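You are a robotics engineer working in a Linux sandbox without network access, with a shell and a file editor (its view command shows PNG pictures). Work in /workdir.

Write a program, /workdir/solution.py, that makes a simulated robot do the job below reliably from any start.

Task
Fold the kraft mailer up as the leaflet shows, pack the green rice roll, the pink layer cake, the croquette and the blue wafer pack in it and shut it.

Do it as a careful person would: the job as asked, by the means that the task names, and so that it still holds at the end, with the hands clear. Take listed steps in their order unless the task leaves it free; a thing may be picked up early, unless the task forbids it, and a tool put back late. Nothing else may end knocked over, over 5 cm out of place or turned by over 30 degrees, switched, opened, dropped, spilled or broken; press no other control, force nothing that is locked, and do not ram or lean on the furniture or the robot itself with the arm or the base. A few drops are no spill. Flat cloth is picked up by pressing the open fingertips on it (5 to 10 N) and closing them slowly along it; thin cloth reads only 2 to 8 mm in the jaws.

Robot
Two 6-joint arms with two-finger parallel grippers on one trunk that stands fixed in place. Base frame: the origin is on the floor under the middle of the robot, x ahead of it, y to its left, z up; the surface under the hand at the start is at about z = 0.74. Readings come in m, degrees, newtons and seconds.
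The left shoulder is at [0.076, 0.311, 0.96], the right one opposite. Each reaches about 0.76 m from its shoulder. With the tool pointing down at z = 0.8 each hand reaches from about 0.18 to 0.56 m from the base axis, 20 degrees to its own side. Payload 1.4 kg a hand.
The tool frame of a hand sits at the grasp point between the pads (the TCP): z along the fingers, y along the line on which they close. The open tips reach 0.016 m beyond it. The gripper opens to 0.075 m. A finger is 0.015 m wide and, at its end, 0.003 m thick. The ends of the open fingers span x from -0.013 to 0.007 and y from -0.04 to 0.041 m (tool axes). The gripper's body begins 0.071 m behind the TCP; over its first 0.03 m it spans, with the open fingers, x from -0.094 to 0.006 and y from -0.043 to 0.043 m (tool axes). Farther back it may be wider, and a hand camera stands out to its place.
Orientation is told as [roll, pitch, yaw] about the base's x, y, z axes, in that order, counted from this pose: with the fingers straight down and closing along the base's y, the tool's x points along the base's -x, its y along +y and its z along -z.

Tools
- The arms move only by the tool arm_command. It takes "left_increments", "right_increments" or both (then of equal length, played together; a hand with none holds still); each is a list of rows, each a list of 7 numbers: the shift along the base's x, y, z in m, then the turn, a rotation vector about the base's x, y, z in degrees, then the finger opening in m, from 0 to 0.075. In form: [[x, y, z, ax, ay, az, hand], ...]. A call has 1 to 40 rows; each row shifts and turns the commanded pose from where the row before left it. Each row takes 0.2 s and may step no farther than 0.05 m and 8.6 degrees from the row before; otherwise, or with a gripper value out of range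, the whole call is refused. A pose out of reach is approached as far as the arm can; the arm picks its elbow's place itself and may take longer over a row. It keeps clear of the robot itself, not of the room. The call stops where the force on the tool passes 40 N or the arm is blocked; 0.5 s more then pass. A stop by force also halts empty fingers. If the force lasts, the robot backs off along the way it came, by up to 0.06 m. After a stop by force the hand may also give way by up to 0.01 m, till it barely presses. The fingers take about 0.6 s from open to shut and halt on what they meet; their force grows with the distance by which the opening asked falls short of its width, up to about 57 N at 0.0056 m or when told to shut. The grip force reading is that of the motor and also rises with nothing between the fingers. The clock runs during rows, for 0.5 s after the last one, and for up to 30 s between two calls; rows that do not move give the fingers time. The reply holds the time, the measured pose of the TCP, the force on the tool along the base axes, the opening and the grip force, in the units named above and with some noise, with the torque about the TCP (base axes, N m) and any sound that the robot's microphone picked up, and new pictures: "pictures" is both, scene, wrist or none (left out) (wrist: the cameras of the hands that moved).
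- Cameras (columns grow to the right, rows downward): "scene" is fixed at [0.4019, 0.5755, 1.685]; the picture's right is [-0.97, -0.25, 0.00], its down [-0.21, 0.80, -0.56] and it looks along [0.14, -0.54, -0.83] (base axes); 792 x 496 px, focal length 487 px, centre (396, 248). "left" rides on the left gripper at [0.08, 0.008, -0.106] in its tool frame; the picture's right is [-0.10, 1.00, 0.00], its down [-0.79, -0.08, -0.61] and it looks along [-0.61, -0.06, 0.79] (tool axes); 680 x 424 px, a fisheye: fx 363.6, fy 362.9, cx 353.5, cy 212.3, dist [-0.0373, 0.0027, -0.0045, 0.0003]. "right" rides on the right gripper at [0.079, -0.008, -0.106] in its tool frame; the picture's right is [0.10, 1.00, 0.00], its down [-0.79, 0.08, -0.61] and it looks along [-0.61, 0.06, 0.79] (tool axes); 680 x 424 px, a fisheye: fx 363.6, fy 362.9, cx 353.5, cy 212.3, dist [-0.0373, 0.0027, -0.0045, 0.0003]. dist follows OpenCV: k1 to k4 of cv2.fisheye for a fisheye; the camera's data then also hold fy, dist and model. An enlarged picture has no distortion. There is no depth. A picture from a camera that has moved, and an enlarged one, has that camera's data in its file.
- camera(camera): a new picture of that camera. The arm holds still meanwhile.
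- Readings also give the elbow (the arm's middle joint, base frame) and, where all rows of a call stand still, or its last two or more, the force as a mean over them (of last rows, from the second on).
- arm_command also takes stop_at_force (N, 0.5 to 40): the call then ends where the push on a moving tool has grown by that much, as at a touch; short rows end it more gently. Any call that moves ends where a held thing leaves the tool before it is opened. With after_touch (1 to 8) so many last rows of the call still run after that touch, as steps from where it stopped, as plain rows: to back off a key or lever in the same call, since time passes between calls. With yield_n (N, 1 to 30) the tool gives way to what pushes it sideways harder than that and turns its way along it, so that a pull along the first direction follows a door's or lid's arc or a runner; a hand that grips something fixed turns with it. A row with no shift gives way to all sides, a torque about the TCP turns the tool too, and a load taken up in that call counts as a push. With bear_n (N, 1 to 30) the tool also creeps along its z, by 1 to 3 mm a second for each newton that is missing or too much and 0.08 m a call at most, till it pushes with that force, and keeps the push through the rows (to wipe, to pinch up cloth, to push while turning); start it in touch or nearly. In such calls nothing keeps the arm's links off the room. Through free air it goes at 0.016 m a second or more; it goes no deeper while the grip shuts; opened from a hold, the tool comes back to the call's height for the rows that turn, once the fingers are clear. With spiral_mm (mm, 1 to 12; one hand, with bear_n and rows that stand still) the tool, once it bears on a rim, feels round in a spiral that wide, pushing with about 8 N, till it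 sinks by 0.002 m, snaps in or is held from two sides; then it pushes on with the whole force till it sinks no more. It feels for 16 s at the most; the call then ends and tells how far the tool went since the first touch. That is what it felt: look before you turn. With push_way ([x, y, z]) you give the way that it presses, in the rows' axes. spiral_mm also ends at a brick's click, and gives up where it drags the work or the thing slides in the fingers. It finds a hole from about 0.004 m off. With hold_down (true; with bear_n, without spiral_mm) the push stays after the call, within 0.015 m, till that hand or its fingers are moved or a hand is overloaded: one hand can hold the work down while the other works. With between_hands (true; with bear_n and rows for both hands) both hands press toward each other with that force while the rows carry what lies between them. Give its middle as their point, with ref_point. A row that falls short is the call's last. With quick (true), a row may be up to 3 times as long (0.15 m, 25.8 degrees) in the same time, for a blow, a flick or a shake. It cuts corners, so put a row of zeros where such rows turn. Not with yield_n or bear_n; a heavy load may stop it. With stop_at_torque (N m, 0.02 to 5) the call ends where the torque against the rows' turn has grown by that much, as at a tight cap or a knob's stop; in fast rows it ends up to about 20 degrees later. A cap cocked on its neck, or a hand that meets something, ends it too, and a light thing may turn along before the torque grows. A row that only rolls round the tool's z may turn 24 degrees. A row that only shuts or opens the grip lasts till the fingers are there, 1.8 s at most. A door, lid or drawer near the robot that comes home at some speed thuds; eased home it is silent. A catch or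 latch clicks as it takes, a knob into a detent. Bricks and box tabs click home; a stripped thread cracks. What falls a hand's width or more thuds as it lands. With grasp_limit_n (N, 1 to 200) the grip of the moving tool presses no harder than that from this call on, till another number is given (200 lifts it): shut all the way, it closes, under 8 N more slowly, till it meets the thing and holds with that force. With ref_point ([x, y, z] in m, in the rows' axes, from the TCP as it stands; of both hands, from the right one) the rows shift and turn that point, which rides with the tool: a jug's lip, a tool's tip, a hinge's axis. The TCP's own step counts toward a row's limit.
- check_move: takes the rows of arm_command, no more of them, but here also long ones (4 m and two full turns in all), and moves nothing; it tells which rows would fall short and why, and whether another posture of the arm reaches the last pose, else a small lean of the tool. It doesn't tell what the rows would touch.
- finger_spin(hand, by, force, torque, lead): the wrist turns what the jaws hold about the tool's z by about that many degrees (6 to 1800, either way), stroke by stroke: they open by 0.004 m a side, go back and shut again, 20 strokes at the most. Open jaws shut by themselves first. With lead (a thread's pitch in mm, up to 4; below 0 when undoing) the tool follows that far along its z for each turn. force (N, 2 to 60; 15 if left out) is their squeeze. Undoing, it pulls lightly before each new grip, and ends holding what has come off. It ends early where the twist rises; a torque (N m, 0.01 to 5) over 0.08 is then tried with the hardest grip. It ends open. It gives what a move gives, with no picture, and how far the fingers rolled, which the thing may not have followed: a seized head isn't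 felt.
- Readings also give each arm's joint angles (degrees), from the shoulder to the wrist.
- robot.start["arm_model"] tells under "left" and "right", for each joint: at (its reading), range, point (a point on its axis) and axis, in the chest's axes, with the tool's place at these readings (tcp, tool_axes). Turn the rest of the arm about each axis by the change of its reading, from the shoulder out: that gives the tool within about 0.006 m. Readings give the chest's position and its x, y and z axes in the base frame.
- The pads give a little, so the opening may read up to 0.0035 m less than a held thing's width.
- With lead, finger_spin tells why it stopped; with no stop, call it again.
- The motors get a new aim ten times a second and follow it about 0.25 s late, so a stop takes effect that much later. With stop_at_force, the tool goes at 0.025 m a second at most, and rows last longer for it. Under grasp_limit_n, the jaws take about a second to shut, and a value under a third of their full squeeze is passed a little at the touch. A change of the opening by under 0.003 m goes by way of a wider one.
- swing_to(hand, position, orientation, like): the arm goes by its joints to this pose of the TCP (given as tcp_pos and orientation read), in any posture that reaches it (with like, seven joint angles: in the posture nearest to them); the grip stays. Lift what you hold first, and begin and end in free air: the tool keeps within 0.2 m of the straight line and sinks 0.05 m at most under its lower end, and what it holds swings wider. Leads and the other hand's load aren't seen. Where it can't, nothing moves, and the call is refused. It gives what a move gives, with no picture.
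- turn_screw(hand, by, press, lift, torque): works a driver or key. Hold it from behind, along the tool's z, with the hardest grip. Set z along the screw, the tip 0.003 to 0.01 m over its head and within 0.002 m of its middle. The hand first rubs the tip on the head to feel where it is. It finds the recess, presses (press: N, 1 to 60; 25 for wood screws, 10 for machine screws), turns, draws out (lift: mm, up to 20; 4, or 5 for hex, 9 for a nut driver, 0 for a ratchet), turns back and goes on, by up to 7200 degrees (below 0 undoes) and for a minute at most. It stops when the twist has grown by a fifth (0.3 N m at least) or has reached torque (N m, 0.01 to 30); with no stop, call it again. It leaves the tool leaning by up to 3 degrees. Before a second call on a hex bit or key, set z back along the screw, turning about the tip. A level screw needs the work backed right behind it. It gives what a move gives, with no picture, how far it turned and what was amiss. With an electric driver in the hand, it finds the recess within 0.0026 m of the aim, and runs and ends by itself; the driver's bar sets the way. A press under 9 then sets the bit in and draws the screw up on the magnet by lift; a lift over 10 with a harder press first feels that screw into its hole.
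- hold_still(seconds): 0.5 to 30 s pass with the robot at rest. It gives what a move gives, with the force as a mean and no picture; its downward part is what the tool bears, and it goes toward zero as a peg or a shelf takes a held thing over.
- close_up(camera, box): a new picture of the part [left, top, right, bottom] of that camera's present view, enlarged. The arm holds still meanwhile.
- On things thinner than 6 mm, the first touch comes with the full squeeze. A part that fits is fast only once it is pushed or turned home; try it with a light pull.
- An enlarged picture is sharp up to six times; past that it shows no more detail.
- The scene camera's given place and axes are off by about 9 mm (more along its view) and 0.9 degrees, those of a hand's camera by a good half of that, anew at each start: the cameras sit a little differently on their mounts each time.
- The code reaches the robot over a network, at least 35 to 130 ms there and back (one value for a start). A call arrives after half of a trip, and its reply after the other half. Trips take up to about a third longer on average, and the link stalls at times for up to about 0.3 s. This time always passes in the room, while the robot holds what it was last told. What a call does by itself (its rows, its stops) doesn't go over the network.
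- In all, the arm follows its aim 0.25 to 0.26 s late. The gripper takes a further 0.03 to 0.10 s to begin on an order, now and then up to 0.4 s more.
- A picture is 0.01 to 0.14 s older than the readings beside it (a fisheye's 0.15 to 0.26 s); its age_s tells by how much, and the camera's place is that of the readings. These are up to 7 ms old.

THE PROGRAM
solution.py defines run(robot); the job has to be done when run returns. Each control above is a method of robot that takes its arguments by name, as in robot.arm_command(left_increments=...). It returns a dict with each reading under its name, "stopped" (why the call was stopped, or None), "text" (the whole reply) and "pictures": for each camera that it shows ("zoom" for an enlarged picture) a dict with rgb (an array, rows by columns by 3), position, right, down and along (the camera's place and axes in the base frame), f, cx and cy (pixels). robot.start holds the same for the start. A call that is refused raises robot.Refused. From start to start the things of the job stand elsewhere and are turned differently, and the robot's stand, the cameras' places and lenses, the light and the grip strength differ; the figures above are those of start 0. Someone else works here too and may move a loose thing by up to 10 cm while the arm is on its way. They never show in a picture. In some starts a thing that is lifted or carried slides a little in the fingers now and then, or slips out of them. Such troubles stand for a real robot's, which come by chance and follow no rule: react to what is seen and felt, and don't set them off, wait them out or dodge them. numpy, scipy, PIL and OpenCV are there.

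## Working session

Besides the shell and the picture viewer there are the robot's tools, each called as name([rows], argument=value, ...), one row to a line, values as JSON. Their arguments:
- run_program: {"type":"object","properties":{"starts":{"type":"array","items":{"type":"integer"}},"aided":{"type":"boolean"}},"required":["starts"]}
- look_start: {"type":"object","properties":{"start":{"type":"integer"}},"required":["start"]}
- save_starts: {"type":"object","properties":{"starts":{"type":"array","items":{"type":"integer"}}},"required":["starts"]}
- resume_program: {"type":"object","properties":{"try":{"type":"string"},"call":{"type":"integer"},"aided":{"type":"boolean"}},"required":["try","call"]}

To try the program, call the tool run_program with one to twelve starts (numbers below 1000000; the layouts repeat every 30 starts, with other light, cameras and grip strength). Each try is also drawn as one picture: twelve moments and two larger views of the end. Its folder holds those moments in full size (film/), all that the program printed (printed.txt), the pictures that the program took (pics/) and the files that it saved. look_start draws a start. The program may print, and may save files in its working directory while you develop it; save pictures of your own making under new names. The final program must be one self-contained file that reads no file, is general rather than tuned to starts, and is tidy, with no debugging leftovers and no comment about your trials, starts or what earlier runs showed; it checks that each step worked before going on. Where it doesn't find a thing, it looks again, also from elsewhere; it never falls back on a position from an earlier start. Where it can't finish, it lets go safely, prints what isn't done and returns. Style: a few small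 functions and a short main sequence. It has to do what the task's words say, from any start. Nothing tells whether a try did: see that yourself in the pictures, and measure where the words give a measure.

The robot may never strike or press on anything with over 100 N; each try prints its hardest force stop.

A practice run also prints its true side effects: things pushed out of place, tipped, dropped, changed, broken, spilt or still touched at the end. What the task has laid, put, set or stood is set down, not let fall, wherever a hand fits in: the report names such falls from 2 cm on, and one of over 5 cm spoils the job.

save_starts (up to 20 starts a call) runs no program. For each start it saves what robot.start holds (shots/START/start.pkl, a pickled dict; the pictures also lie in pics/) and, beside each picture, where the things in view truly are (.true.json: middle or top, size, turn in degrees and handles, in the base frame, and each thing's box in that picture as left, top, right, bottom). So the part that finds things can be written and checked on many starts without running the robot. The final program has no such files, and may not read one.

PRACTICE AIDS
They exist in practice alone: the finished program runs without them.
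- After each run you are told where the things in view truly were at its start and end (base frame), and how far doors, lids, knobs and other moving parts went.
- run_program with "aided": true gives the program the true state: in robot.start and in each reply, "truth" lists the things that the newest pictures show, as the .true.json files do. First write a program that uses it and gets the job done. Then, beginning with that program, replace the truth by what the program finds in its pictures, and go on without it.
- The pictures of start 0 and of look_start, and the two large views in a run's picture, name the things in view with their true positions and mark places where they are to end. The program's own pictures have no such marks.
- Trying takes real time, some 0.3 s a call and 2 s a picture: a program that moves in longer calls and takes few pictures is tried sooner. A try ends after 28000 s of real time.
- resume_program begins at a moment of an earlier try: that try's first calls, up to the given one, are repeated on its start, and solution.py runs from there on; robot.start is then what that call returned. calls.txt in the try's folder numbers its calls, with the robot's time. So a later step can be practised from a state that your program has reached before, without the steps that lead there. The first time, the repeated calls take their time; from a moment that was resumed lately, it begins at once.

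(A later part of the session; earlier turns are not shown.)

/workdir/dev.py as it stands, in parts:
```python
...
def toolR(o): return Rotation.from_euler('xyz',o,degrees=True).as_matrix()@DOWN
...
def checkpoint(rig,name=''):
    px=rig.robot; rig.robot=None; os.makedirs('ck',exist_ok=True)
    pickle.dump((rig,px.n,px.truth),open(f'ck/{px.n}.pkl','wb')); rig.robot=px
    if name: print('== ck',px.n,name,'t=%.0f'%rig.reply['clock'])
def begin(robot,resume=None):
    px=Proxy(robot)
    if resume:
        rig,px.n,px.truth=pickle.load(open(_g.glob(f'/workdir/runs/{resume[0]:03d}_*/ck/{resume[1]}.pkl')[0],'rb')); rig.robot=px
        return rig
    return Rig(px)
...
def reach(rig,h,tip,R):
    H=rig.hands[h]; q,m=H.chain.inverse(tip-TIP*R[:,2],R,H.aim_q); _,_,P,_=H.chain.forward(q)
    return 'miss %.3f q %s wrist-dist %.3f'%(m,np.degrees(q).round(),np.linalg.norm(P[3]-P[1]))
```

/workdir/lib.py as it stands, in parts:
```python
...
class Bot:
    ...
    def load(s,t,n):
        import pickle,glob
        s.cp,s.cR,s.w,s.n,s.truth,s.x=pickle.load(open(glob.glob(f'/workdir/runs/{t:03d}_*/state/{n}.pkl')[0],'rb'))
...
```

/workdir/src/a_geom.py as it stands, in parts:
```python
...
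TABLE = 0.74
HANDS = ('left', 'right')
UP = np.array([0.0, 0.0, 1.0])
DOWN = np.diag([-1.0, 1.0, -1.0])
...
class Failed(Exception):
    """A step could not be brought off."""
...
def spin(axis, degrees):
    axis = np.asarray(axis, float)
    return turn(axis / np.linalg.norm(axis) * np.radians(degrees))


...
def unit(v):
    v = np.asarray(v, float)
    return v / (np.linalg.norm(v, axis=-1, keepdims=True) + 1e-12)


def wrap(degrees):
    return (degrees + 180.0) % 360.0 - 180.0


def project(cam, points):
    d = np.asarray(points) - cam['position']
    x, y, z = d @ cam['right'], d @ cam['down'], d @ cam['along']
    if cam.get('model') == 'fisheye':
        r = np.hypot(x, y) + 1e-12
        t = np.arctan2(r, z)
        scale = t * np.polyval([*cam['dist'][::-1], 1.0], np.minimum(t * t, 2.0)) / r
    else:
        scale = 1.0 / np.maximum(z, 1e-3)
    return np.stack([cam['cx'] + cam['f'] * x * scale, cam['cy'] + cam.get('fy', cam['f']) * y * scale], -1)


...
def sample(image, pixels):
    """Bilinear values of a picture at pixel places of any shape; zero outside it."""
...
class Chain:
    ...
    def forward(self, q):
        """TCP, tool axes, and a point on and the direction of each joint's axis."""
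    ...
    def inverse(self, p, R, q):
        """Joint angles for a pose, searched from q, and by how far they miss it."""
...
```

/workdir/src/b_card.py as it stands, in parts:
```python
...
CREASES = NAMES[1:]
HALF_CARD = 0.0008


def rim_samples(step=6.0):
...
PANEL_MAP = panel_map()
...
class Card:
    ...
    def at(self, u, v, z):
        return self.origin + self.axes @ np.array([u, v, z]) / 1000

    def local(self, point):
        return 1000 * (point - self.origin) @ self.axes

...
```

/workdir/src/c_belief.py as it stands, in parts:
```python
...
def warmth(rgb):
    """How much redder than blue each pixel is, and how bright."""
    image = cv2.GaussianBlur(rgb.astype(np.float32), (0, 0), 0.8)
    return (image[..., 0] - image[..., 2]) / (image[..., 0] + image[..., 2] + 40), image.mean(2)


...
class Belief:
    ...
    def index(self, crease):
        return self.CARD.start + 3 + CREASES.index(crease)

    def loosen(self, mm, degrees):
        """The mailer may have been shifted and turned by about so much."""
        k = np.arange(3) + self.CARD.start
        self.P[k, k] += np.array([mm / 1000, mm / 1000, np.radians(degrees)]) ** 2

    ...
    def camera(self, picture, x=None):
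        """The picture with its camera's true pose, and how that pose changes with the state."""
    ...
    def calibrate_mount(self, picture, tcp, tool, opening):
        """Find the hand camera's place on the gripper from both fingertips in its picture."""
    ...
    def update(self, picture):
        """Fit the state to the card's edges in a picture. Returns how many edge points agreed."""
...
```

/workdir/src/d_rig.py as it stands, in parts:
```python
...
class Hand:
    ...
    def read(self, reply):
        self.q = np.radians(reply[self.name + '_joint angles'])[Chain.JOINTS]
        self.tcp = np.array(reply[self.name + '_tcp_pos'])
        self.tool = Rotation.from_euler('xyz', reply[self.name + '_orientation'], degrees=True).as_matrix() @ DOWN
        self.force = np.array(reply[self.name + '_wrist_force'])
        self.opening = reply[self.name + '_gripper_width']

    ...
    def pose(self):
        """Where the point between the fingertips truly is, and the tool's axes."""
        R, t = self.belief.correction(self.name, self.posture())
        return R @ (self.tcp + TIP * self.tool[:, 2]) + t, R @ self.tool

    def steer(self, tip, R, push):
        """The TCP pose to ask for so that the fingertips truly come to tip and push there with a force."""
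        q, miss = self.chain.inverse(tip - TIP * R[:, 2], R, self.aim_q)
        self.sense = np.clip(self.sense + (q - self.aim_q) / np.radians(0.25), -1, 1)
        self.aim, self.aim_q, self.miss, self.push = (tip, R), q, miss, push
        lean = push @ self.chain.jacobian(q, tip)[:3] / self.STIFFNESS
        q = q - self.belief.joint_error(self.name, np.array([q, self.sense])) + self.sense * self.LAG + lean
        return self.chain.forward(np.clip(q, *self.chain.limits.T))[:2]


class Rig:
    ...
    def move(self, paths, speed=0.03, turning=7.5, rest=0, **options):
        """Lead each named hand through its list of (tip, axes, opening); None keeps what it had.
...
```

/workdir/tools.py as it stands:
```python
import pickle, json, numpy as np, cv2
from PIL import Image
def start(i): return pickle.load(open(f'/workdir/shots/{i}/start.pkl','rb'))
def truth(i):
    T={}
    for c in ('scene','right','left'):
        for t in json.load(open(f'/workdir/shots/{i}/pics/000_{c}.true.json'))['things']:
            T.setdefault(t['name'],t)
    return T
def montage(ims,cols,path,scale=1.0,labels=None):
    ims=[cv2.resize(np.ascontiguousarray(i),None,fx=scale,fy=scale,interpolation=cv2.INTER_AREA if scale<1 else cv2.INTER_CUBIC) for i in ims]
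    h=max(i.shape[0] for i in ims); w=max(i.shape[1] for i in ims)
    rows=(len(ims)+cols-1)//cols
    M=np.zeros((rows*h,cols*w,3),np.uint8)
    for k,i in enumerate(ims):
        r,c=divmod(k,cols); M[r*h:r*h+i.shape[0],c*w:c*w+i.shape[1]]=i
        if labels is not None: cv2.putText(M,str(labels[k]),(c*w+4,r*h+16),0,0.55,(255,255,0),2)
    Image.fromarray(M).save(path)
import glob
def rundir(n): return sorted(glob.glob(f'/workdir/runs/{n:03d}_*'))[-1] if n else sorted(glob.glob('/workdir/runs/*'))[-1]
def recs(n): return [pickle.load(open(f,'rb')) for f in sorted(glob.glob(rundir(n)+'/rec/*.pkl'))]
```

```bash
cd /workdir; python3 - <<'EOF'
import re
s=open('src/a_geom.py').read()
s=s.replace('''def project(cam, points):''','''def leaning(way, degrees):
    """The direction that leans from the vertical towards a level way by so much."""
    return UP * np.cos(np.radians(degrees)) + unit(way) * np.sin(np.radians(degrees))


def tool_axes(wrist, camera):
    """The tool's axes when, seen from the fingertips, the wrist and the hand camera lie in these directions."""
    z = -unit(wrist)
    x = unit(camera - (camera @ z) * z)
    return np.array([x, np.cross(z, x), z]).T


def project(cam, points):''')
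s=s.replace('''UP = np.array([0.0, 0.0, 1.0])''','''SIDE = {'left': 1, 'right': -1}
AHEAD, LEFT, UP = np.eye(3)''')
open('src/a_geom.py','w').write(s)
EOF
cat > src/e_find.py <<'EOF'


# ---------------------------------------------------------------- finding things

CELL = 0.004
GRID = np.stack(np.meshgrid(np.arange(0.1, 0.85, CELL), np.arange(-0.72, 0.66, CELL), TABLE, indexing='ij'), -1)[:, :, 0]


def from_above(cam, image, z=TABLE):
    """A picture laid out on the grid of the table, zero where it does not reach."""
    points = GRID + UP * (z - TABLE)
    return sample(image, project(cam, points)) * (unit(points - cam['position']) @ cam['along'] > 0.4)


def blank_rings():
    """A band just inside and one just outside the flat blank's outline, centred on the base panel."""
    size = int(0.32 / CELL)
    mask = np.zeros((2 * size + 1, 2 * size + 1), np.uint8)
    for _, _, _, outline in PANELS.values():
        cv2.fillPoly(mask, [np.round(np.array(outline)[:, ::-1] / 1000 / CELL + size).astype(np.int32)], 1)
    disc = cv2.getStructuringElement(cv2.MORPH_ELLIPSE, (11, 11))
    return (mask - cv2.erode(mask, disc)).astype(np.float32), (cv2.dilate(mask, disc) - mask).astype(np.float32)


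def find_blank(belief, pictures):
    """The place at which the flat blank best fits all pictures, and how well (0 to 1 for each picture)."""
    maps = []
    for picture in pictures:
        cam, (warm, light) = belief.camera(picture)[0], warmth(picture['rgb'])
        maps.append([from_above(cam, (test & (light > 50)).astype(np.float32)) for test in (warm > 0.09, warm < -0.01)])
    rings, best = blank_rings(), (0.0, None)
    size = len(rings[0])
    for yaw in range(-180, 180, 4):
        warp = cv2.getRotationMatrix2D((size // 2, size // 2), yaw, 1.0)
        inner, outer = (cv2.warpAffine(ring, warp, (size, size)) / ring.sum() for ring in rings)
        total = 0.0
        for kraft, blue in maps:
            fit = (cv2.filter2D(kraft, -1, inner - 0.5 * outer, borderType=cv2.BORDER_CONSTANT)
                   + cv2.filter2D(blue, -1, outer - inner, borderType=cv2.BORDER_CONSTANT)) / 2
            total = total + cv2.dilate(fit, np.ones((7, 7))) + 0.2 * fit
        if total.max() > best[0]:
            best = (total.max(), [*GRID[np.unravel_index(total.argmax(), total.shape)][:2], np.radians(yaw)])
    return best[1], best[0] / 1.2 / len(pictures)
EOF
cat > solution.py <<'EOF'
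import sys
sys.path.insert(0,'/workdir')
from dev import *
def run(robot):
    rig=begin(robot); b=rig.belief
    rig.move({h:[(np.array([0.38,s*0.27,0.97]),tool_axes(UP,s*LEFT),0.075)] for h,s in SIDE.items()},rest=1)
    pics=[rig.picture(c) for c in ('left','right','scene')]
    for h,p in zip(HANDS,pics):
        H=rig.hands[h]; print(h,b.calibrate_mount(p,H.tcp,H.tool,H.opening))
    t=time.time(); place,fit=find_blank(b,pics); print(np.round(place[:2],3).tolist(),np.degrees(place[2]),fit,time.time()-t)
    checkpoint(rig,'survey'); pickle.dump(pics,open('survey.pkl','wb'))
EOF
```

```text
(no output)
```

run_program(starts=[7,18], aided=true)

```text
start 7: the program ran to its end; ended at 4 s after 4 calls; force stops 0; side effects: none; picture: runs/030_start7/film.png
truly, at the start (base frame, m): kraft mailer middle [0.407, -0.066, 0.741], turned 32.0 degrees; green rice roll middle [0.46, 0.498, 0.754], turned 127.0 degrees; kraft mailer inside top [0.405, -0.062, 0.742], turned 32.0 degrees; pink layer cake middle [0.393, 0.454, 0.754], turned 118.0 degrees; croquette middle [0.544, -0.324, 0.754], turned 66.0 degrees; blue wafer pack middle [0.469, -0.295, 0.753], turned 75.0 degrees; kraft mailer left outer wall middle [0.303, -0.131, 0.741], turned to -0.0 degrees (shut 90.0, open 0.0); kraft mailer left wall top middle [0.275, -0.148, 0.741], turned to 0.0 degrees (shut 90.0, open 0.0); kraft mailer left back ear middle [0.264, -0.052, 0.741], turned to 0.0 degrees (shut 90.0, open 0.0); kraft mailer left inner wall middle [0.247, -0.165, 0.741], turned to 0.0 degrees (shut 90.0, open 0.0); kraft mailer left front ear middle [0.356, -0.201, 0.741], turned to -0.0 degrees (shut 90.0, open 0.0); kraft mailer back wall middle [0.36, 0.01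, 0.741], turned to -0.0 degrees (shut 90.0, open 0.0); snack tray middle [0.427, 0.476, 0.745], turned 123.0 degrees; kraft mailer front wall middle [0.454, -0.141, 0.741], turned to 0.0 degrees (shut 90.0, open 0.0); kraft mailer left lid wing middle [0.223, 0.029, 0.741], turned to 0.0 degrees (shut 90.0, open 0.0); kraft mailer lid middle [0.314, 0.085, 0.741], turned to 0.0 degrees (shut 90.0, open 0.0)
truly, at the end (base frame, m): kraft mailer middle [0.407, -0.066, 0.741], turned 32.0 degrees; green rice roll middle [0.46, 0.498, 0.754], turned 127.0 degrees; kraft mailer inside top [0.405, -0.062, 0.742], turned 32.0 degrees; pink layer cake middle [0.393, 0.454, 0.754], turned 118.0 degrees; croquette middle [0.544, -0.324, 0.754], turned 66.0 degrees; blue wafer pack middle [0.469, -0.295, 0.753], turned 75.0 degrees; kraft mailer left front ear middle [0.356, -0.201, 0.741], turned to -0.0 degrees (shut 90.0, open 0.0); kraft mailer right lid wing middle [0.404, 0.142, 0.741], turned to 0.0 degrees (shut 90.0, open 0.0); snack tray middle [0.507, -0.31, 0.745], turned 69.0 degrees; kraft mailer front wall middle [0.454, -0.141, 0.741], turned to 0.0 degrees (shut 90.0, open 0.0); kraft mailer tuck flap middle [0.269, 0.157, 0.741], turned to -0.0 degrees (shut 90.0, open 0.0); kraft mailer left outer wall middle [0.303, -0.131, 0.741], turned to -0.0 degrees (shut 90.0, open 0.0); kraft mailer left wall top middle [0.275, -0.148, 0.741], turned to 0.0 degrees (shut 90.0, open 0.0); kraft mailer left inner wall middle [0.247, -0.165, 0.741], turned to 0.0 degrees (shut 90.0, open 0.0); kraft mailer lid middle [0.314, 0.085, 0.741], turned to 0.0 degrees (shut 90.0, open 0.0); kraft mailer right back ear middle [0.459, 0.069, 0.741], turned to 0.0 degrees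 (shut 90.0, open 0.0)
truly, parts that move: kraft mailer left outer wall turns from 90 (shut) to 0 (open) degrees: -0 at the start, -0 to -0 on the way, -0 at the end; kraft mailer left wall top turns from 90 (shut) to 0 (open) degrees: 0 at the start, 0 to 0 on the way, 0 at the end; kraft mailer left back ear turns from 90 (shut) to 0 (open) degrees: 0 at the start, 0 to 0 on the way, 0 at the end; kraft mailer left inner wall turns from 90 (shut) to 0 (open) degrees: 0 at the start, 0 to 0 on the way, 0 at the end; kraft mailer left front ear turns from 90 (shut) to 0 (open) degrees: -0 at the start, -0 to -0 on the way, -0 at the end; kraft mailer back wall turns from 90 (shut) to 0 (open) degrees: -0 at the start, -0 to -0 on the way, -0 at the end; kraft mailer front wall turns from 90 (shut) to 0 (open) degrees: 0 at the start, 0 to 0 on the way, 0 at the end; kraft mailer left lid wing turns from 90 (shut) to 0 (open) degrees: 0 at the start, 0 to 0 on the way, 0 at the end
left True
right True
[0.408, -0.064] 32.0 0.47662392 2.637050151824951
== ck 4 survey t=4

start 18: the program ran to its end; ended at 4 s after 4 calls; force stops 0; side effects: none; picture: runs/030_start18/film.png
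truly, at the start (base frame, m): kraft mailer middle [0.355, 0.057, 0.741], turned -51.0 degrees; green rice roll middle [0.422, 0.463, 0.754], turned -168.0 degrees; kraft mailer inside top [0.359, 0.059, 0.742], turned -51.0 degrees; pink layer cake middle [0.433, 0.384, 0.754], turned -177.0 degrees; croquette middle [0.289, -0.334, 0.754], turned -71.0 degrees; blue wafer pack middle [0.364, -0.304, 0.753], turned -62.0 degrees; kraft mailer left back ear middle [0.35, 0.201, 0.741], turned to 0.0 degrees (shut 90.0, open 0.0); kraft mailer left lid wing middle [0.426, 0.252, 0.741], turned to 0.0 degrees (shut 90.0, open 0.0); kraft mailer left outer wall middle [0.278, 0.152, 0.741], turned to -0.0 degrees (shut 90.0, open 0.0); kraft mailer left wall top middle [0.257, 0.178, 0.741], turned to 0.0 degrees (shut 90.0, open 0.0); kraft mailer left inner wall middle [0.236, 0.203, 0.741], turned to 0.0 degrees (shut 90.0, open 0.0); kraft mailer back wall middle [0.424, 0.113, 0.741], turned to -0.0 degrees (shut 90.0, open 0.0); kraft mailer lid middle [0.492, 0.169, 0.741], turned to 0.0 degrees (shut 90.0, open 0.0); kraft mailer front wall middle [0.287, 0.001, 0.741], turned to 0.0 degrees (shut 90.0, open 0.0); kraft mailer right front ear middle [0.361, -0.088, 0.741], turned to -0.0 degrees (shut 90.0, open 0.0); kraft mailer left front ear middle [0.215, 0.091, 0.741], turned to -0.0 degrees (shut 90.0, open 0.0)
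truly, at the end (base frame, m): kraft mailer middle [0.355, 0.057, 0.741], turned -51.0 degrees; green rice roll middle [0.422, 0.463, 0.754], turned -168.0 degrees; kraft mailer inside top [0.359, 0.059, 0.742], turned -51.0 degrees; pink layer cake middle [0.433, 0.384, 0.754], turned -177.0 degrees; croquette middle [0.289, -0.334, 0.754], turned -71.0 degrees; blue wafer pack middle [0.364, -0.304, 0.753], turned -62.0 degrees; kraft mailer left lid wing middle [0.426, 0.252, 0.741], turned to 0.0 degrees (shut 90.0, open 0.0); snack tray middle [0.326, -0.319, 0.745], turned -68.0 degrees; kraft mailer left back ear middle [0.35, 0.201, 0.741], turned to 0.0 degrees (shut 90.0, open 0.0); kraft mailer left wall top middle [0.257, 0.178, 0.741], turned to 0.0 degrees (shut 90.0, open 0.0); kraft mailer left outer wall middle [0.278, 0.152, 0.741], turned to -0.0 degrees (shut 90.0, open 0.0); kraft mailer lid middle [0.492, 0.169, 0.741], turned to 0.0 degrees (shut 90.0, open 0.0); kraft mailer left inner wall middle [0.236, 0.203, 0.741], turned to 0.0 degrees (shut 90.0, open 0.0); snack tray middle [0.428, 0.423, 0.745], turned -172.0 degrees; kraft mailer back wall middle [0.424, 0.113, 0.741], turned to -0.0 degrees (shut 90.0, open 0.0); kraft mailer tuck flap middle [0.558, 0.222, 0.741], turned to -0.0 degrees (shut 90.0, open 0.0)
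truly, parts that move: kraft mailer left back ear turns from 90 (shut) to 0 (open) degrees: 0 at the start, 0 to 0 on the way, 0 at the end; kraft mailer left lid wing turns from 90 (shut) to 0 (open) degrees: 0 at the start, 0 to 0 on the way, 0 at the end; kraft mailer left outer wall turns from 90 (shut) to 0 (open) degrees: -0 at the start, -0 to -0 on the way, -0 at the end; kraft mailer left wall top turns from 90 (shut) to 0 (open) degrees: 0 at the start, 0 to 0 on the way, 0 at the end; kraft mailer left inner wall turns from 90 (shut) to 0 (open) degrees: 0 at the start, 0 to 0 on the way, 0 at the end; kraft mailer back wall turns from 90 (shut) to 0 (open) degrees: -0 at the start, -0 to -0 on the way, -0 at the end; kraft mailer lid turns from 90 (shut) to 0 (open) degrees: 0 at the start, 0 to 0 on the way, 0 at the end; kraft mailer front wall turns from 90 (shut) to 0 (open) degrees: 0 at the start, 0 to 0 on the way, 0 at the end
left True
right True
[0.352, 0.068] -52.0 0.56110257 2.5564749240875244
== ck 4 survey t=4
```

```bash
cd /workdir; python3 - <<'EOF'
from dev import *
from tools import montage
ims=[]
for s in (7,18):
    pics=pickle.load(open(f'runs/030_start{s}/survey.pkl','rb'))
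    ims+=[p['rgb'] for p in pics]
montage(ims,3,'tmp/v.png',0.7)
EOF
```

```text
(no output)
```

View /workdir/tmp/v.png

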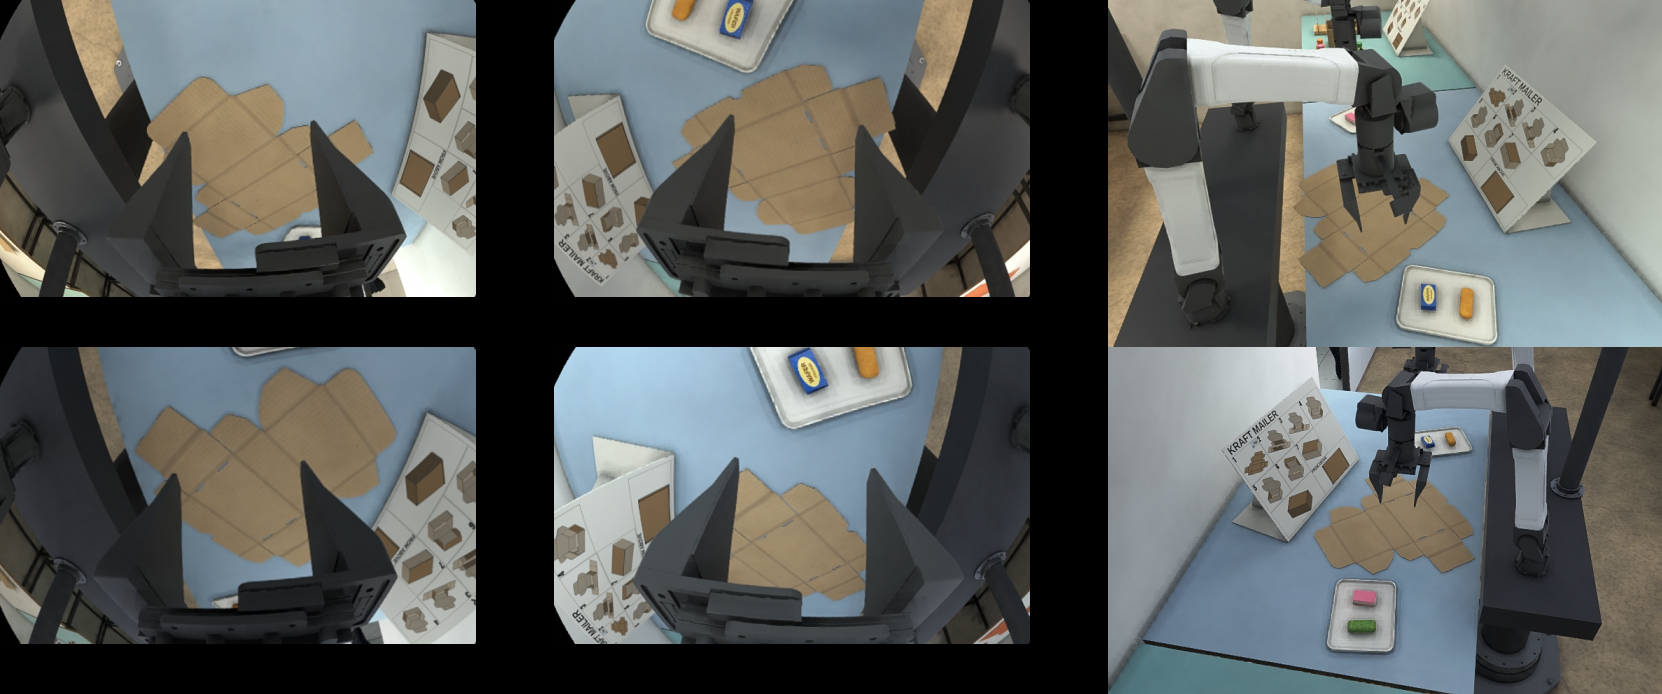

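```bash
cd /workdir; cat >> src/e_find.py <<'EOF'


def free_table(belief, pictures):
    """The x of the table's near edge, and the y at which the room round the blank ends to the right and left."""
    card = belief.card()
    flat = np.clip(((GRID - card.origin) @ card.axes)[..., :2] * 2000 + 600, 0, 1199).astype(int)
    blank = (PANEL_MAP[flat[..., 1], flat[..., 0]] >= 0).astype(np.uint8)
    near, around = (cv2.dilate(blank, np.ones((n, n))) > 0 for n in (7, 21))
    table, taken = np.zeros(blank.shape, bool), np.zeros(blank.shape, np.uint8)
    for picture in pictures:
        cam = belief.camera(picture)[0]
        warm, light = (from_above(cam, image) for image in warmth(picture['rgb']))
        bare = around & ~near & (warm < -0.01) & (light > 70)
        if bare.sum() > 50:
            lit = light > 0.65 * np.median(light[bare])
            table |= lit & (warm < 0.6 * np.median(warm[bare]))
            taken |= lit & (warm > 0.4 * np.median(warm[bare])) & ~near
    x, y = GRID[..., 0], GRID[..., 1]
    rows = cv2.erode((table & (np.abs(y) < 0.45)).astype(np.uint8), np.ones((7, 7))).sum(1) > 10
    edge = x[rows.argmax(), 0] - 3 * CELL
    taken = (cv2.morphologyEx(taken, cv2.MORPH_OPEN, np.ones((4, 4))) > 0) & (x > edge + 0.03) & (x < 0.62)
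    middle = card.at(*HUB, 0)[1]
    return edge, y[taken & (y < middle)].max(initial=-0.4), y[taken & (y > middle)].min(initial=0.4)
EOF
python3 - <<'EOF'
s=open('/workdir/src/b_card.py').read()
s=s.replace("HALF_CARD = 0.0008\n","HALF_CARD = 0.0008\nHUB = (0, 56)\n")
s=s.replace('''    def local(self, point):''','''    def way(self, u, v):
        return self.axes @ unit([u, v, 0])

    def local(self, point):''')
open('/workdir/src/b_card.py','w').write(s)
s=open('/workdir/src/d_rig.py').read()
s=s.replace('''    def steer(self, tip, R, push):''','''    def within_reach(self, tip, R):
        """These axes, leaned towards the shoulder as far as the arm needs to reach tip with a bent elbow."""
        q = self.aim_q
        across = np.cross(UP, self.chain.points[1] - tip)
        for lean in range(0, 60, 3):
            q, miss = self.chain.inverse(tip - TIP * (spin(across, lean) @ R)[:, 2], spin(across, lean) @ R, q)
            points = self.chain.forward(q)[2]
            if miss < 1e-3 and np.linalg.norm(points[3] - points[1]) < 0.475:
                return spin(across, lean) @ R
        return R

    def steer(self, tip, R, push):''')
open('/workdir/src/d_rig.py','w').write(s)
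EOF
cat > src/f_flat.py <<'EOF'


# ---------------------------------------------------------------- the flat blank

def survey(rig, middle, calibrate=False):
    """Look at the flat blank from above with both hands and the scene camera."""
    rig.move({name: [(np.array([0.38, 0.5 * middle + side * 0.27, 0.97]), tool_axes(UP, side * LEFT), 0.075)]
              for name, side in SIDE.items()}, speed=0.045, rest=1)
    pictures = [rig.picture(camera) for camera in (*HANDS, 'scene')]
    belief = rig.belief
    for picture, hand in zip(pictures, rig.hands.values()):
        if calibrate:
            belief.calibrate_mount(picture, hand.tcp, hand.tool, hand.opening)
    place, fit = find_blank(belief, pictures)
    belief.x[belief.CARD][:3] = place
    belief.loosen(12, 3)
    agreed = [belief.update(picture) for picture in pictures]
    print('   survey', fit, agreed)
    return pictures


def drag(rig, shift, angle):
    """Press on the blank with both hands, and slide and turn it under them."""
    hub = rig.belief.card().at(*HUB, 0)
    shift, angle = shift / 0.72, angle / 0.72
    paths = {}
    for name, side in SIDE.items():
        way = [hub + s * shift + spin(UP, (s - 0.5) * angle) @ LEFT * side * 0.085 for s in np.linspace(0, 1, 5)]
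        R = tool_axes(leaning(side * LEFT, 10), -AHEAD)
        poses = [(p, rig.hands[name].within_reach(p, R)) for p in way]
        steps = [(poses[0], 0.05), (poses[0], 0.005), *[(pose, -0.022) for pose in poses]]
        paths[name] = [(p + UP * z, R, 0.0) for (p, R), z in steps]
    rig.move({name: path[:1] for name, path in paths.items()}, speed=0.045)
    rig.move({name: path[1:] for name, path in paths.items()}, speed=0.015)
    rig.move({name: [(hand.pose()[0] - UP * 0.005, None, None), (hand.pose()[0] + UP * 0.05, None, None)]
              for name, hand in rig.hands.items()})


def lay_out(rig):
    """Bring the blank between the trays, with its front wall to the right and its lid to the left."""
    edge, right, left = free_table(rig.belief, survey(rig, 0.0, calibrate=True))
    middle = (max(right, min(left - 0.6, -0.3)) + min(left, max(right + 0.6, 0.3))) / 2
    print('   table', round(edge, 3), round(right, 3), round(left, 3), round(middle, 3))
    for _ in range(12):
        card = rig.belief.card()
        angle = wrap(-card.yaw)
        shift = np.array([max(0.38, edge + 0.1), middle - 0.03 * (abs(angle) < 50), TABLE]) - card.at(*HUB, 0)
        print('   off', 1000 * shift, round(angle, 1), rig.robot.seen.get('kraft mailer', {}).get('centre'), card.origin * 1000)
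        if abs(angle) < 6 and np.linalg.norm(shift) < 0.02:
            return
        most = 50 if np.linalg.norm(shift) < 0.06 else 15
        drag(rig, shift * min(1.0, 0.09 / np.linalg.norm(shift)), np.clip(angle, -most, most))
        survey(rig, middle)
    raise Failed('the blank could not be slid into place')
EOF
cat > solution.py <<'EOF'
import sys
sys.path.insert(0,'/workdir')
from dev import *
def run(robot):
    rig=begin(robot); b=rig.belief
    lay_out(rig)
    checkpoint(rig,'laid')
EOF
```

```text
(no output)
```

run_program(starts=[15], aided=true)

```text
start 15: the program crashed; ended at 191 s after 88 calls; force stops 2, the hardest at 40 N; side effects: none; picture: runs/031_start15/film.png
truly, at the start (base frame, m): kraft mailer middle [0.432, 0.083, 0.741], turned -72.0 degrees; green rice roll middle [0.443, 0.393, 0.754], turned -84.0 degrees; kraft mailer inside top [0.436, 0.085, 0.742], turned -72.0 degrees; pink layer cake middle [0.523, 0.396, 0.754], turned -93.0 degrees; croquette middle [0.41, -0.343, 0.754], turned 159.0 degrees; blue wafer pack middle [0.385, -0.419, 0.753], turned 168.0 degrees; kraft mailer left outer wall middle [0.394, 0.2, 0.741], turned to -0.0 degrees (shut 90.0, open 0.0); kraft mailer left front ear middle [0.313, 0.166, 0.741], turned to -0.0 degrees (shut 90.0, open 0.0); kraft mailer left wall top middle [0.384, 0.232, 0.741], turned to 0.0 degrees (shut 90.0, open 0.0); kraft mailer left inner wall middle [0.374, 0.263, 0.741], turned to 0.0 degrees (shut 90.0, open 0.0); kraft mailer right front ear middle [0.384, -0.053, 0.741], turned to -0.0 degrees (shut 90.0, open 0.0); kraft mailer front wall middle [0.348, 0.056, 0.741], turned to 0.0 degrees (shut 90.0, open 0.0); kraft mailer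 left back ear middle [0.48, 0.22, 0.741], turned to 0.0 degrees (shut 90.0, open 0.0); kraft mailer back wall middle [0.517, 0.111, 0.741], turned to -0.0 degrees (shut 90.0, open 0.0); kraft mailer right wall top middle [0.48, -0.065, 0.741], turned to 0.0 degrees (shut 90.0, open 0.0); kraft mailer right inner wall middle [0.49, -0.096, 0.741], turned to 0.0 degrees (shut 90.0, open 0.0)
truly, at the end (base frame, m): kraft mailer middle [0.367, -0.053, 0.741], turned -25.0 degrees; green rice roll middle [0.443, 0.393, 0.754], turned -84.0 degrees; kraft mailer inside top [0.369, -0.05, 0.742], turned -25.0 degrees; pink layer cake middle [0.523, 0.396, 0.754], turned -93.0 degrees; croquette middle [0.41, -0.343, 0.754], turned 159.0 degrees; blue wafer pack middle [0.385, -0.419, 0.753], turned 168.0 degrees; kraft mailer right front ear middle [0.434, -0.181, 0.741], turned to 0.3 degrees (shut 90.0, open 0.0); snack tray middle [0.398, -0.381, 0.745], turned 162.0 degrees; kraft mailer front wall middle [0.329, -0.133, 0.741], turned to 0.3 degrees (shut 90.0, open 0.0); kraft mailer left lid wing middle [0.347, 0.154, 0.741], turned to 0.6 degrees (shut 90.0, open 0.0); kraft mailer tuck flap middle [0.479, 0.183, 0.741], turned to 0.6 degrees (shut 90.0, open 0.0); snack tray middle [0.483, 0.395, 0.745], turned -88.0 degrees; kraft mailer right outer wall middle [0.479, -0.106, 0.741], turned to 0.2 degrees (shut 90.0, open 0.0); kraft mailer right wall top middle [0.509, -0.12, 0.741], turned to -0.0 degrees (shut 90.0, open 0.0); kraft mailer lid middle [0.443, 0.107, 0.741], turned to 0.0 degrees (shut 90.0, open 0.0); kraft mailer right inner wall middle [0.538, -0.134, 0.741], turned to 0.0 degrees (shut 90.0, open 0.0)
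truly, parts that move: kraft mailer left outer wall turns from 90 (shut) to 0 (open) degrees: -0 at the start, -0 to 0.1 on the way, 0.1 at the end; kraft mailer left front ear turns from 90 (shut) to 0 (open) degrees: -0 at the start, -0 to -0 on the way, -0 at the end; kraft mailer left wall top turns from 90 (shut) to 0 (open) degrees: 0 at the start, 0 to 0 on the way, 0 at the end; kraft mailer left inner wall turns from 90 (shut) to 0 (open) degrees: 0 at the start, 0 to 0 on the way, 0 at the end; kraft mailer right front ear turns from 90 (shut) to 0 (open) degrees: -0 at the start, -0 to 0.3 on the way, 0.3 at the end; kraft mailer front wall turns from 90 (shut) to 0 (open) degrees: 0 at the start, 0 to 0.3 on the way, 0.3 at the end; kraft mailer left back ear turns from 90 (shut) to 0 (open) degrees: 0 at the start, 0 to 0.4 on the way, 0.4 at the end; kraft mailer back wall turns from 90 (shut) to 0 (open) degrees: -0 at the start, -0 to -0 on the way, -0 at the end
.268 -0.256 0.32 0.032
   off [-111.2  -73.8    0. ] 72.3 [0.432, 0.083, 0.741] [437.8  88.7 740. ]
   survey 0.5855997 [206, 136, 214]
   off [-50.5 -20.5   0. ] 61.4 [0.376, 0.02, 0.741] [381.3  25.7 740. ]
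   survey 0.59764874 [203, 136, 202]
   off [-36.8 -33.9   0. ] 47.7 [0.37, -0.007, 0.741] [375.4  -1.8 740. ]
   survey 0.5563339 [179, 143, 203]
   off [-28.1  -5.5   0. ] 32.5 [0.373, -0.045, 0.741] [378.  -39.7 740. ]
   survey 0.5369057 [178, 152, 203]
   off [-23.1  -3.1   0. ] 29.5 [0.371, -0.048, 0.741] [375.5 -43.6 740. ]
   survey 0.5688749 [172, 146, 197]
   off [-19.9  -2.1   0. ] 27.9 [0.369, -0.05, 0.741] [373.7 -45.4 740. ]
  ! 41 stopped in row 5 (right hand): the force on the tool passed its limit at 40 N (the readings are from after the stop); the commanded pose is now the measured one stopped in row 5 (right hand): the force on the tool passed its limit at 40 N (the readings are from after the stop); the commanded pose is now the measured one
   survey 0.56656027 [171, 149, 198]
   off [-19.9  -0.8   0. ] 27.8 [0.369, -0.051, 0.741] [373.7 -46.7 740. ]
  ! 48 stopped in row 5 (left hand): the force on the tool passed its limit at 40 N (the readings are from after the stop); the commanded pose is now the measured one stopped in row 5 (left hand): the force on the tool passed its limit at 40 N (the readings are from after the stop); the commanded pose is now the measured one
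   survey 0.55603606 [170, 148, 198]
   off [-19.7  -1.7   0. ] 27.7 [0.369, -0.05, 0.741] [373.6 -45.9 740. ]
   survey 0.54777586 [174, 144, 202]
   off [-18.   -0.9   0. ] 26.9 [0.368, -0.052, 0.741] [372.7 -47.1 740. ]
   survey 0.53984123 [174, 147, 198]
   off [-17.6  -0.7   0. ] 26.6 [0.368, -0.052, 0.741] [372.5 -47.4 740. ]
   survey 0.5366009 [170, 145, 201]
   off [-17.1  -0.5   0. ] 26.2 [0.368, -0.052, 0.741] [372.4 -47.7 740. ]
   survey 0.5341814 [168, 153, 201]
   off [-16.   -0.3   0. ] 25.8 [0.368, -0.053, 0.741] [371.7 -48.1 740. ]
   survey 0.54455453 [168, 145, 199]
Traceback (most recent call last):
  File "solution.py", line 6, in run
    lay_out(rig)
    ~~~~~~~^^^^^
  File "/workdir/src/f_flat.py", line 54, in lay_out
    raise Failed('the blank could not be slid into place')
dev.Failed: the blank could not be slid into place
```

```bash
cd /workdir; python3 - <<'EOF'
from dev import *
from tools import recs
R=recs(31)
for i,r in enumerate(R[:56]):
    if r['call']=='arm_command':
        kw=r['kw']; out=[]
        for h in HANDS:
            rows=np.array(kw[h+'_increments']); tip=np.array(r[h+'_tcp_pos'])+TIP*toolR(r[h+'_orientation'])[:,2]
            out.append('%s cmd%s tip%s F%s'%(h[0],(1000*rows[:,:3].sum(0)).round(),(1000*tip).round(),np.round(r[h+'_wrist_force'])))
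        if (i%7) in (4,5): print(i+1,len(rows),*out)
EOF
```

```text
5 13 l cmd[ 142.  -81. -176.] tip[518. 187. 796.] F[-8.  1.  1.] r cmd[ 100.  297. -188.] tip[488.  30. 795.] F[ 2.  1. -0.]
6 17 l cmd[-137.  -76.  -69.] tip[421. 114. 745.] F[0. 4. 7.] r cmd[-68. -77. -67.] tip[440. -33. 743.] F[-0.  0.  6.]
12 13 l cmd[ 109. -172. -181.] tip[489. 114. 798.] F[ 3. -1. -0.] r cmd[   9.  251. -187.] tip[390. -13. 790.] F[-5. -4.  1.]
13 17 l cmd[-169.  -29.  -69.] tip[372.  76. 746.] F[2. 3. 8.] r cmd[ 26. -35. -72.] tip[399. -38. 739.] F[-9. -4.  9.]
19 13 l cmd[  88. -185. -188.] tip[470.  99. 796.] F[-6.  3.  1.] r cmd[  -8.  228. -191.] tip[378. -33. 788.] F[ 0. -1.  1.]
20 17 l cmd[-145.  -48.  -67.] tip[376.  44. 747.] F[7. 2. 8.] r cmd[ 45. -53. -69.] tip[399. -72. 739.] F[-10.  -2.  11.]
26 13 l cmd[  66. -207. -186.] tip[447.  77. 795.] F[-3.  1.  1.] r cmd[  -3.  192. -191.] tip[382. -69. 788.] F[1. 0. 1.]
27 13 l cmd[-105.   -8.  -68.] tip[392.  60. 747.] F[6. 2. 6.] r cmd[ 29. -12. -69.] tip[385. -74. 739.] F[-5.  0. 10.]
33 13 l cmd[  60. -208. -183.] tip[440.  76. 796.] F[ 5. -0. -0.] r cmd[  -8.  188. -194.] tip[380. -70. 789.] F[1. 0. 1.]
34 13 l cmd[-92.  -4. -67.] tip[399.  62. 747.] F[6. 4. 8.] r cmd[ 31.  -9. -69.] tip[381. -75. 738.] F[-10.  -3.  12.]
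40 13 l cmd[  56. -209. -182.] tip[434.  76. 795.] F[-6.  4. -0.] r cmd[ -11.  186. -195.] tip[377. -73. 788.] F[-4. -4.  1.]
41 13 l cmd[-84.  -3. -67.] tip[432.  76. 746.] F[ 1.  0. -1.] r cmd[ 32.  -7. -69.] tip[378. -72. 743.] F[-1. -0.  0.]
47 13 l cmd[  56. -210. -182.] tip[438.  75. 795.] F[-7.  3.  1.] r cmd[ -10.  185. -194.] tip[377. -74. 786.] F[ 1. -0.  2.]
48 13 l cmd[-84.  -1. -67.] tip[434.  74. 748.] F[0. 0. 1.] r cmd[ 32.  -5. -69.] tip[377. -74. 742.] F[1. 0. 0.]
54 13 l cmd[  56. -209. -182.] tip[436.  77. 791.] F[-9.  4.  0.] r cmd[ -10.  185. -195.] tip[377. -72. 788.] F[-5. -2.  2.]
55 13 l cmd[-84.  -2. -67.] tip[409.  65. 746.] F[6. 2. 9.] r cmd[ 32.  -6. -69.] tip[378. -75. 739.] F[-6. -2. 12.]
```

```bash
cd /workdir; cat >> dev.py <<'EOF'
_move=Rig.move
def _ckmove(self,*a,**k):
    if isinstance(self.robot,Proxy) and hasattr(self,'reply'): checkpoint(self)
    return _move(self,*a,**k)
Rig.move=_ckmove
EOF
python3 - <<'EOF'
s=open('/workdir/src/f_flat.py').read()
a=s.index('def drag'); b=s.index('def lay_out')
s=s[:a]+'''def drag(rig, shift, angle, force=10.0):
    """Press on the blank with both hands, and slide and turn it under them."""
    hub = rig.belief.card().at(*HUB, 1.6)
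    shift, angle = shift / 0.72, angle / 0.72
    above, landing, slide = {}, {}, {}
    for name, side in SIDE.items():
        way = np.array([hub + s * shift + spin(UP, (s - 0.5) * angle) @ LEFT * side * 0.085
                        for s in np.linspace(0, 1, 5)])
        axes = [rig.hands[name].within_reach(p, tool_axes(leaning(side * LEFT, 10), -AHEAD)) for p in way]
        above[name] = [(way[0] + UP * z, axes[0], 0.0) for z in (0.05, 0.012)]
        landing[name] = [(way[0] - UP * 0.006, None, None)]
        slide[name] = [(way[0], None, None, -force * UP)] + [
            (p, R, None, force * (0.42 * ahead - UP)) for p, R, ahead in zip(way, axes, unit(np.gradient(way, axis=0)))]
    rig.move(above, speed=0.045)
    rig.move(landing, speed=0.004)
    p0={h:H.pose()[0] for h,H in rig.hands.items()}
    rig.move(slide, speed=0.015)
    print('     drag',*[(1000*(slide[h][-1][0]-slide[h][0][0]),1000*(H.pose()[0]-p0[h]),H.force) for h,H in rig.hands.items()])
    rig.move({name: [(hand.pose()[0], None, None), (hand.pose()[0] + UP * 0.05, None, None)]
              for name, hand in rig.hands.items()})


'''+s[b:]
open('/workdir/src/f_flat.py','w').write(s)
EOF
```

```text
(no output)
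```

run_program(starts=[15], aided=true)

```text
start 15: the program crashed; ended at 205 s after 100 calls; force stops 0; side effects: none; picture: runs/032_start15/film.png
truly, at the start (base frame, m): kraft mailer middle [0.432, 0.083, 0.741], turned -72.0 degrees; green rice roll middle [0.443, 0.393, 0.754], turned -84.0 degrees; kraft mailer inside top [0.436, 0.085, 0.742], turned -72.0 degrees; pink layer cake middle [0.523, 0.396, 0.754], turned -93.0 degrees; croquette middle [0.41, -0.343, 0.754], turned 159.0 degrees; blue wafer pack middle [0.385, -0.419, 0.753], turned 168.0 degrees; kraft mailer left outer wall middle [0.394, 0.2, 0.741], turned to -0.0 degrees (shut 90.0, open 0.0); kraft mailer left front ear middle [0.313, 0.166, 0.741], turned to -0.0 degrees (shut 90.0, open 0.0); kraft mailer left wall top middle [0.384, 0.232, 0.741], turned to 0.0 degrees (shut 90.0, open 0.0); kraft mailer left inner wall middle [0.374, 0.263, 0.741], turned to 0.0 degrees (shut 90.0, open 0.0); kraft mailer right front ear middle [0.384, -0.053, 0.741], turned to -0.0 degrees (shut 90.0, open 0.0); kraft mailer front wall middle [0.348, 0.056, 0.741], turned to 0.0 degrees (shut 90.0, open 0.0); kraft mailer left back ear middle [0.48, 0.22, 0.741], turned to 0.0 degrees (shut 90.0, open 0.0); kraft mailer back wall middle [0.517, 0.111, 0.741], turned to -0.0 degrees (shut 90.0, open 0.0); kraft mailer right wall top middle [0.48, -0.065, 0.741], turned to 0.0 degrees (shut 90.0, open 0.0); kraft mailer right inner wall middle [0.49, -0.096, 0.741], turned to 0.0 degrees (shut 90.0, open 0.0)
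truly, at the end (base frame, m): kraft mailer middle [0.367, -0.064, 0.741], turned -8.0 degrees; green rice roll middle [0.443, 0.393, 0.754], turned -84.0 degrees; kraft mailer inside top [0.367, -0.06, 0.742], turned -8.0 degrees; pink layer cake middle [0.523, 0.396, 0.754], turned -93.0 degrees; croquette middle [0.41, -0.343, 0.754], turned 159.0 degrees; blue wafer pack middle [0.385, -0.419, 0.753], turned 168.0 degrees; kraft mailer tuck flap middle [0.402, 0.195, 0.741], turned to 0.5 degrees (shut 90.0, open 0.0); kraft mailer front wall middle [0.355, -0.152, 0.741], turned to 0.2 degrees (shut 90.0, open 0.0); kraft mailer right front ear middle [0.469, -0.166, 0.741], turned to 0.3 degrees (shut 90.0, open 0.0); snack tray middle [0.398, -0.381, 0.745], turned 162.0 degrees; snack tray middle [0.483, 0.395, 0.745], turned -88.0 degrees; kraft mailer lid middle [0.391, 0.111, 0.741], turned to 0.0 degrees (shut 90.0, open 0.0); kraft mailer left front ear middle [0.241, -0.135, 0.741], turned to -0.0 degrees (shut 90.0, open 0.0); kraft mailer left lid wing middle [0.285, 0.127, 0.741], turned to 0.6 degrees (shut 90.0, open 0.0); kraft mailer right outer wall middle [0.488, -0.081, 0.741], turned to 0.0 degrees (shut 90.0, open 0.0); kraft mailer right wall top middle [0.521, -0.085, 0.741], turned to -0.0 degrees (shut 90.0, open 0.0)
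truly, parts that move: kraft mailer left outer wall turns from 90 (shut) to 0 (open) degrees: -0 at the start, -0 to -0 on the way, -0 at the end; kraft mailer left front ear turns from 90 (shut) to 0 (open) degrees: -0 at the start, -0 to -0 on the way, -0 at the end; kraft mailer left wall top turns from 90 (shut) to 0 (open) degrees: 0 at the start, 0 to 0 on the way, -0 at the end; kraft mailer left inner wall turns from 90 (shut) to 0 (open) degrees: 0 at the start, 0 to 0 on the way, 0 at the end; kraft mailer right front ear turns from 90 (shut) to 0 (open) degrees: -0 at the start, -0 to 0.3 on the way, 0.3 at the end; kraft mailer front wall turns from 90 (shut) to 0 (open) degrees: 0 at the start, 0 to 0.2 on the way, 0.2 at the end; kraft mailer left back ear turns from 90 (shut) to 0 (open) degrees: 0 at the start, 0 to 0.4 on the way, 0.4 at the end; kraft mailer back wall turns from 90 (shut) to 0 (open) degrees: -0 at the start, -0 to 0.1 on the way, -0 at the end
 8.3]))
   survey 0.5589751 [156, 152, 186]
   off [0.1 7.5 0. ] 8.3 [0.367, -0.065, 0.741] [371.8 -60.9 740. ]
     drag (array([-16.9,  10.4,   0. ]), array([-3.4,  3.4, -3.3]), array([ 4.9, -4.5,  7.3])) (array([17.3, 10.4,  0. ]), array([ 2.2,  0.2, -0.9]), array([-5.6, -3.9,  8.2]))
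   survey 0.57340425 [157, 156, 187]
   off [0.7 7.2 0. ] 8.2 [0.367, -0.065, 0.741] [371.3 -60.6 740. ]
     drag (array([-16. ,   9.9,   0. ]), array([-3.7,  3.5, -3.4]), array([ 4.9, -3.9,  7.7])) (array([17.8,  9.9,  0. ]), array([ 2.6,  0.2, -0.7]), array([-5.6, -3.2,  9.7]))
   survey 0.57888085 [156, 157, 186]
   off [0.4 7.4 0. ] 8.2 [0.367, -0.065, 0.741] [371.6 -60.8 740. ]
     drag (array([-16.3,  10.2,   0. ]), array([-3.4,  3.2, -3.4]), array([ 5.3, -3.4,  8.1])) (array([17.5, 10.2,  0. ]), array([ 2.3,  0.5, -0.7]), array([-4.7, -4.2,  8.7]))
   survey 0.570532 [156, 158, 186]
   off [0.6 7.5 0. ] 8.1 [0.367, -0.065, 0.741] [371.5 -60.9 740. ]
     drag (array([-15.9,  10.4,   0. ]), array([-4.1,  2.5, -3.3]), array([ 5.7, -5.1,  5.3])) (array([17.6, 10.4,  0. ]), array([ 2.3,  0.2, -0.2]), array([-5.8, -3.9,  9.7]))
   survey 0.56664014 [156, 157, 186]
   off [0.8 6.9 0. ] 8.0 [0.367, -0.064, 0.741] [371.4 -60.3 740. ]
     drag (array([-15.3,   9.5,   0. ]), array([-3.7,  3. , -3.4]), array([ 4.6, -3.5,  7.2])) (array([17.6,  9.5,  0. ]), array([ 2.3,  0.3, -0.6]), array([-6.6, -3.3,  8.9]))
   survey 0.5771529 [155, 157, 187]
   off [1.1 6.9 0. ] 8.0 [0.367, -0.064, 0.741] [371.2 -60.3 740. ]
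     drag (array([-15. ,   9.5,   0. ]), array([-3.2,  3.3, -3.1]), array([ 6.5, -3.1,  6.7])) (array([17.9,  9.5,  0. ]), array([ 2.4,  0.5, -0.7]), array([-7.9, -4.9,  9.9]))
   survey 0.57359177 [157, 156, 184]
   off [0.9 6.9 0. ] 8.0 [0.367, -0.064, 0.741] [371.3 -60.3 740. ]
     drag (array([-15.1,   9.5,   0. ]), array([-4.2,  3.5, -3.2]), array([ 4.5, -3.2,  7.5])) (array([17.7,  9.5,  0. ]), array([ 2.5,  0.4, -0.5]), array([-4.6, -3.7,  8.4]))
   survey 0.5710431 [157, 157, 184]
Traceback (most recent call last):
  File "solution.py", line 6, in run
    lay_out(rig)
    ~~~~~~~^^^^^
  File "/workdir/src/f_flat.py", line 59, in lay_out
    raise Failed('the blank could not be slid into place')
dev.Failed: the blank could not be slid into place
```

```bash
cd /workdir; head -20 runs/032_start15/printed.txt | sed 's/array//g' | cut -c1-220
```

```text
   survey 0.5888274 [239, 194, 273]
   table 0.268 -0.256 0.32 0.032
   off [-111.2  -73.8    0. ] 72.3 [0.432, 0.083, 0.741] [437.8  88.7 740. ]
     drag (([-134.9,  -69.1,    0. ]), ([-128.9,  -69.2,   -2. ]), ([8.2, 2. , 5.8])) (([-73.4, -69.1,   0. ]), ([-54.6, -67.4,  -3.7]), ([8.1, 3.8, 9.6]))
   survey 0.58125466 [202, 113, 208]
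   off [-33.3 -20.6   0. ] 52.3 [0.364, 0.013, 0.741] [369.   18.4 740. ]
     drag (([-143.1,  -28.7,    0. ]), ([-128.5,  -29.3,   -0.9]), ([ 7.4, -0.3,  5.6])) (([ 50.5, -28.7,   0. ]), ([ 32.5, -40.3,  -1.1]), ([-6.1, -2.4,  7.7]))
   survey 0.56493235 [182, 123, 194]
   off [ -7.4 -20.7   0. ] 24.5 [0.359, -0.033, 0.741] [364.2 -28.2 740. ]
     drag (([-60. , -28.8,   0. ]), ([-46.8, -30.6,  -1.7]), ([4.4, 1.4, 6.5])) (([ 39.4, -28.8,   0. ]), ([ 26. , -36.3,  -1.2]), ([-5.2, -0.1,  6.4]))
   survey 0.545123 [157, 159, 188]
   off [-0.1 11.   0. ] 9.6 [0.366, -0.068, 0.741] [370.8 -64.3 740. ]
     drag (([-19.8,  15.3,   0. ]), ([-7.3,  7.3, -3.1]), ([ 3.9, -4.1,  6.8])) (([19.6, 15.3,  0. ]), ([ 4.1,  4.6, -0.7]), ([-4.6, -3.9,  9. ]))
   survey 0.5732667 [158, 156, 185]
   off [0.3 7.6 0. ] 8.3 [0.367, -0.065, 0.741] [371.6 -61.  740. ]
     drag (([-16.7,  10.6,   0. ]), ([-3.7,  3.3, -3.5]), ([ 4.5, -3.8,  6.6])) (([17.4, 10.6,  0. ]), ([ 2.3,  0.2, -0.8]), ([-4.8, -3.5,  8.3]))
   survey 0.5589751 [156, 152, 186]
   off [0.1 7.5 0. ] 8.3 [0.367, -0.065, 0.741] [371.8 -60.9 740. ]
     drag (([-16.9,  10.4,   0. ]), ([-3.4,  3.4, -3.3]), ([ 4.9, -4.5,  7.3])) (([17.3, 10.4,  0. ]), ([ 2.2,  0.2, -0.9]), ([-5.6, -3.9,  8.2]))
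   survey 0.57340425 [157, 156, 187]
```

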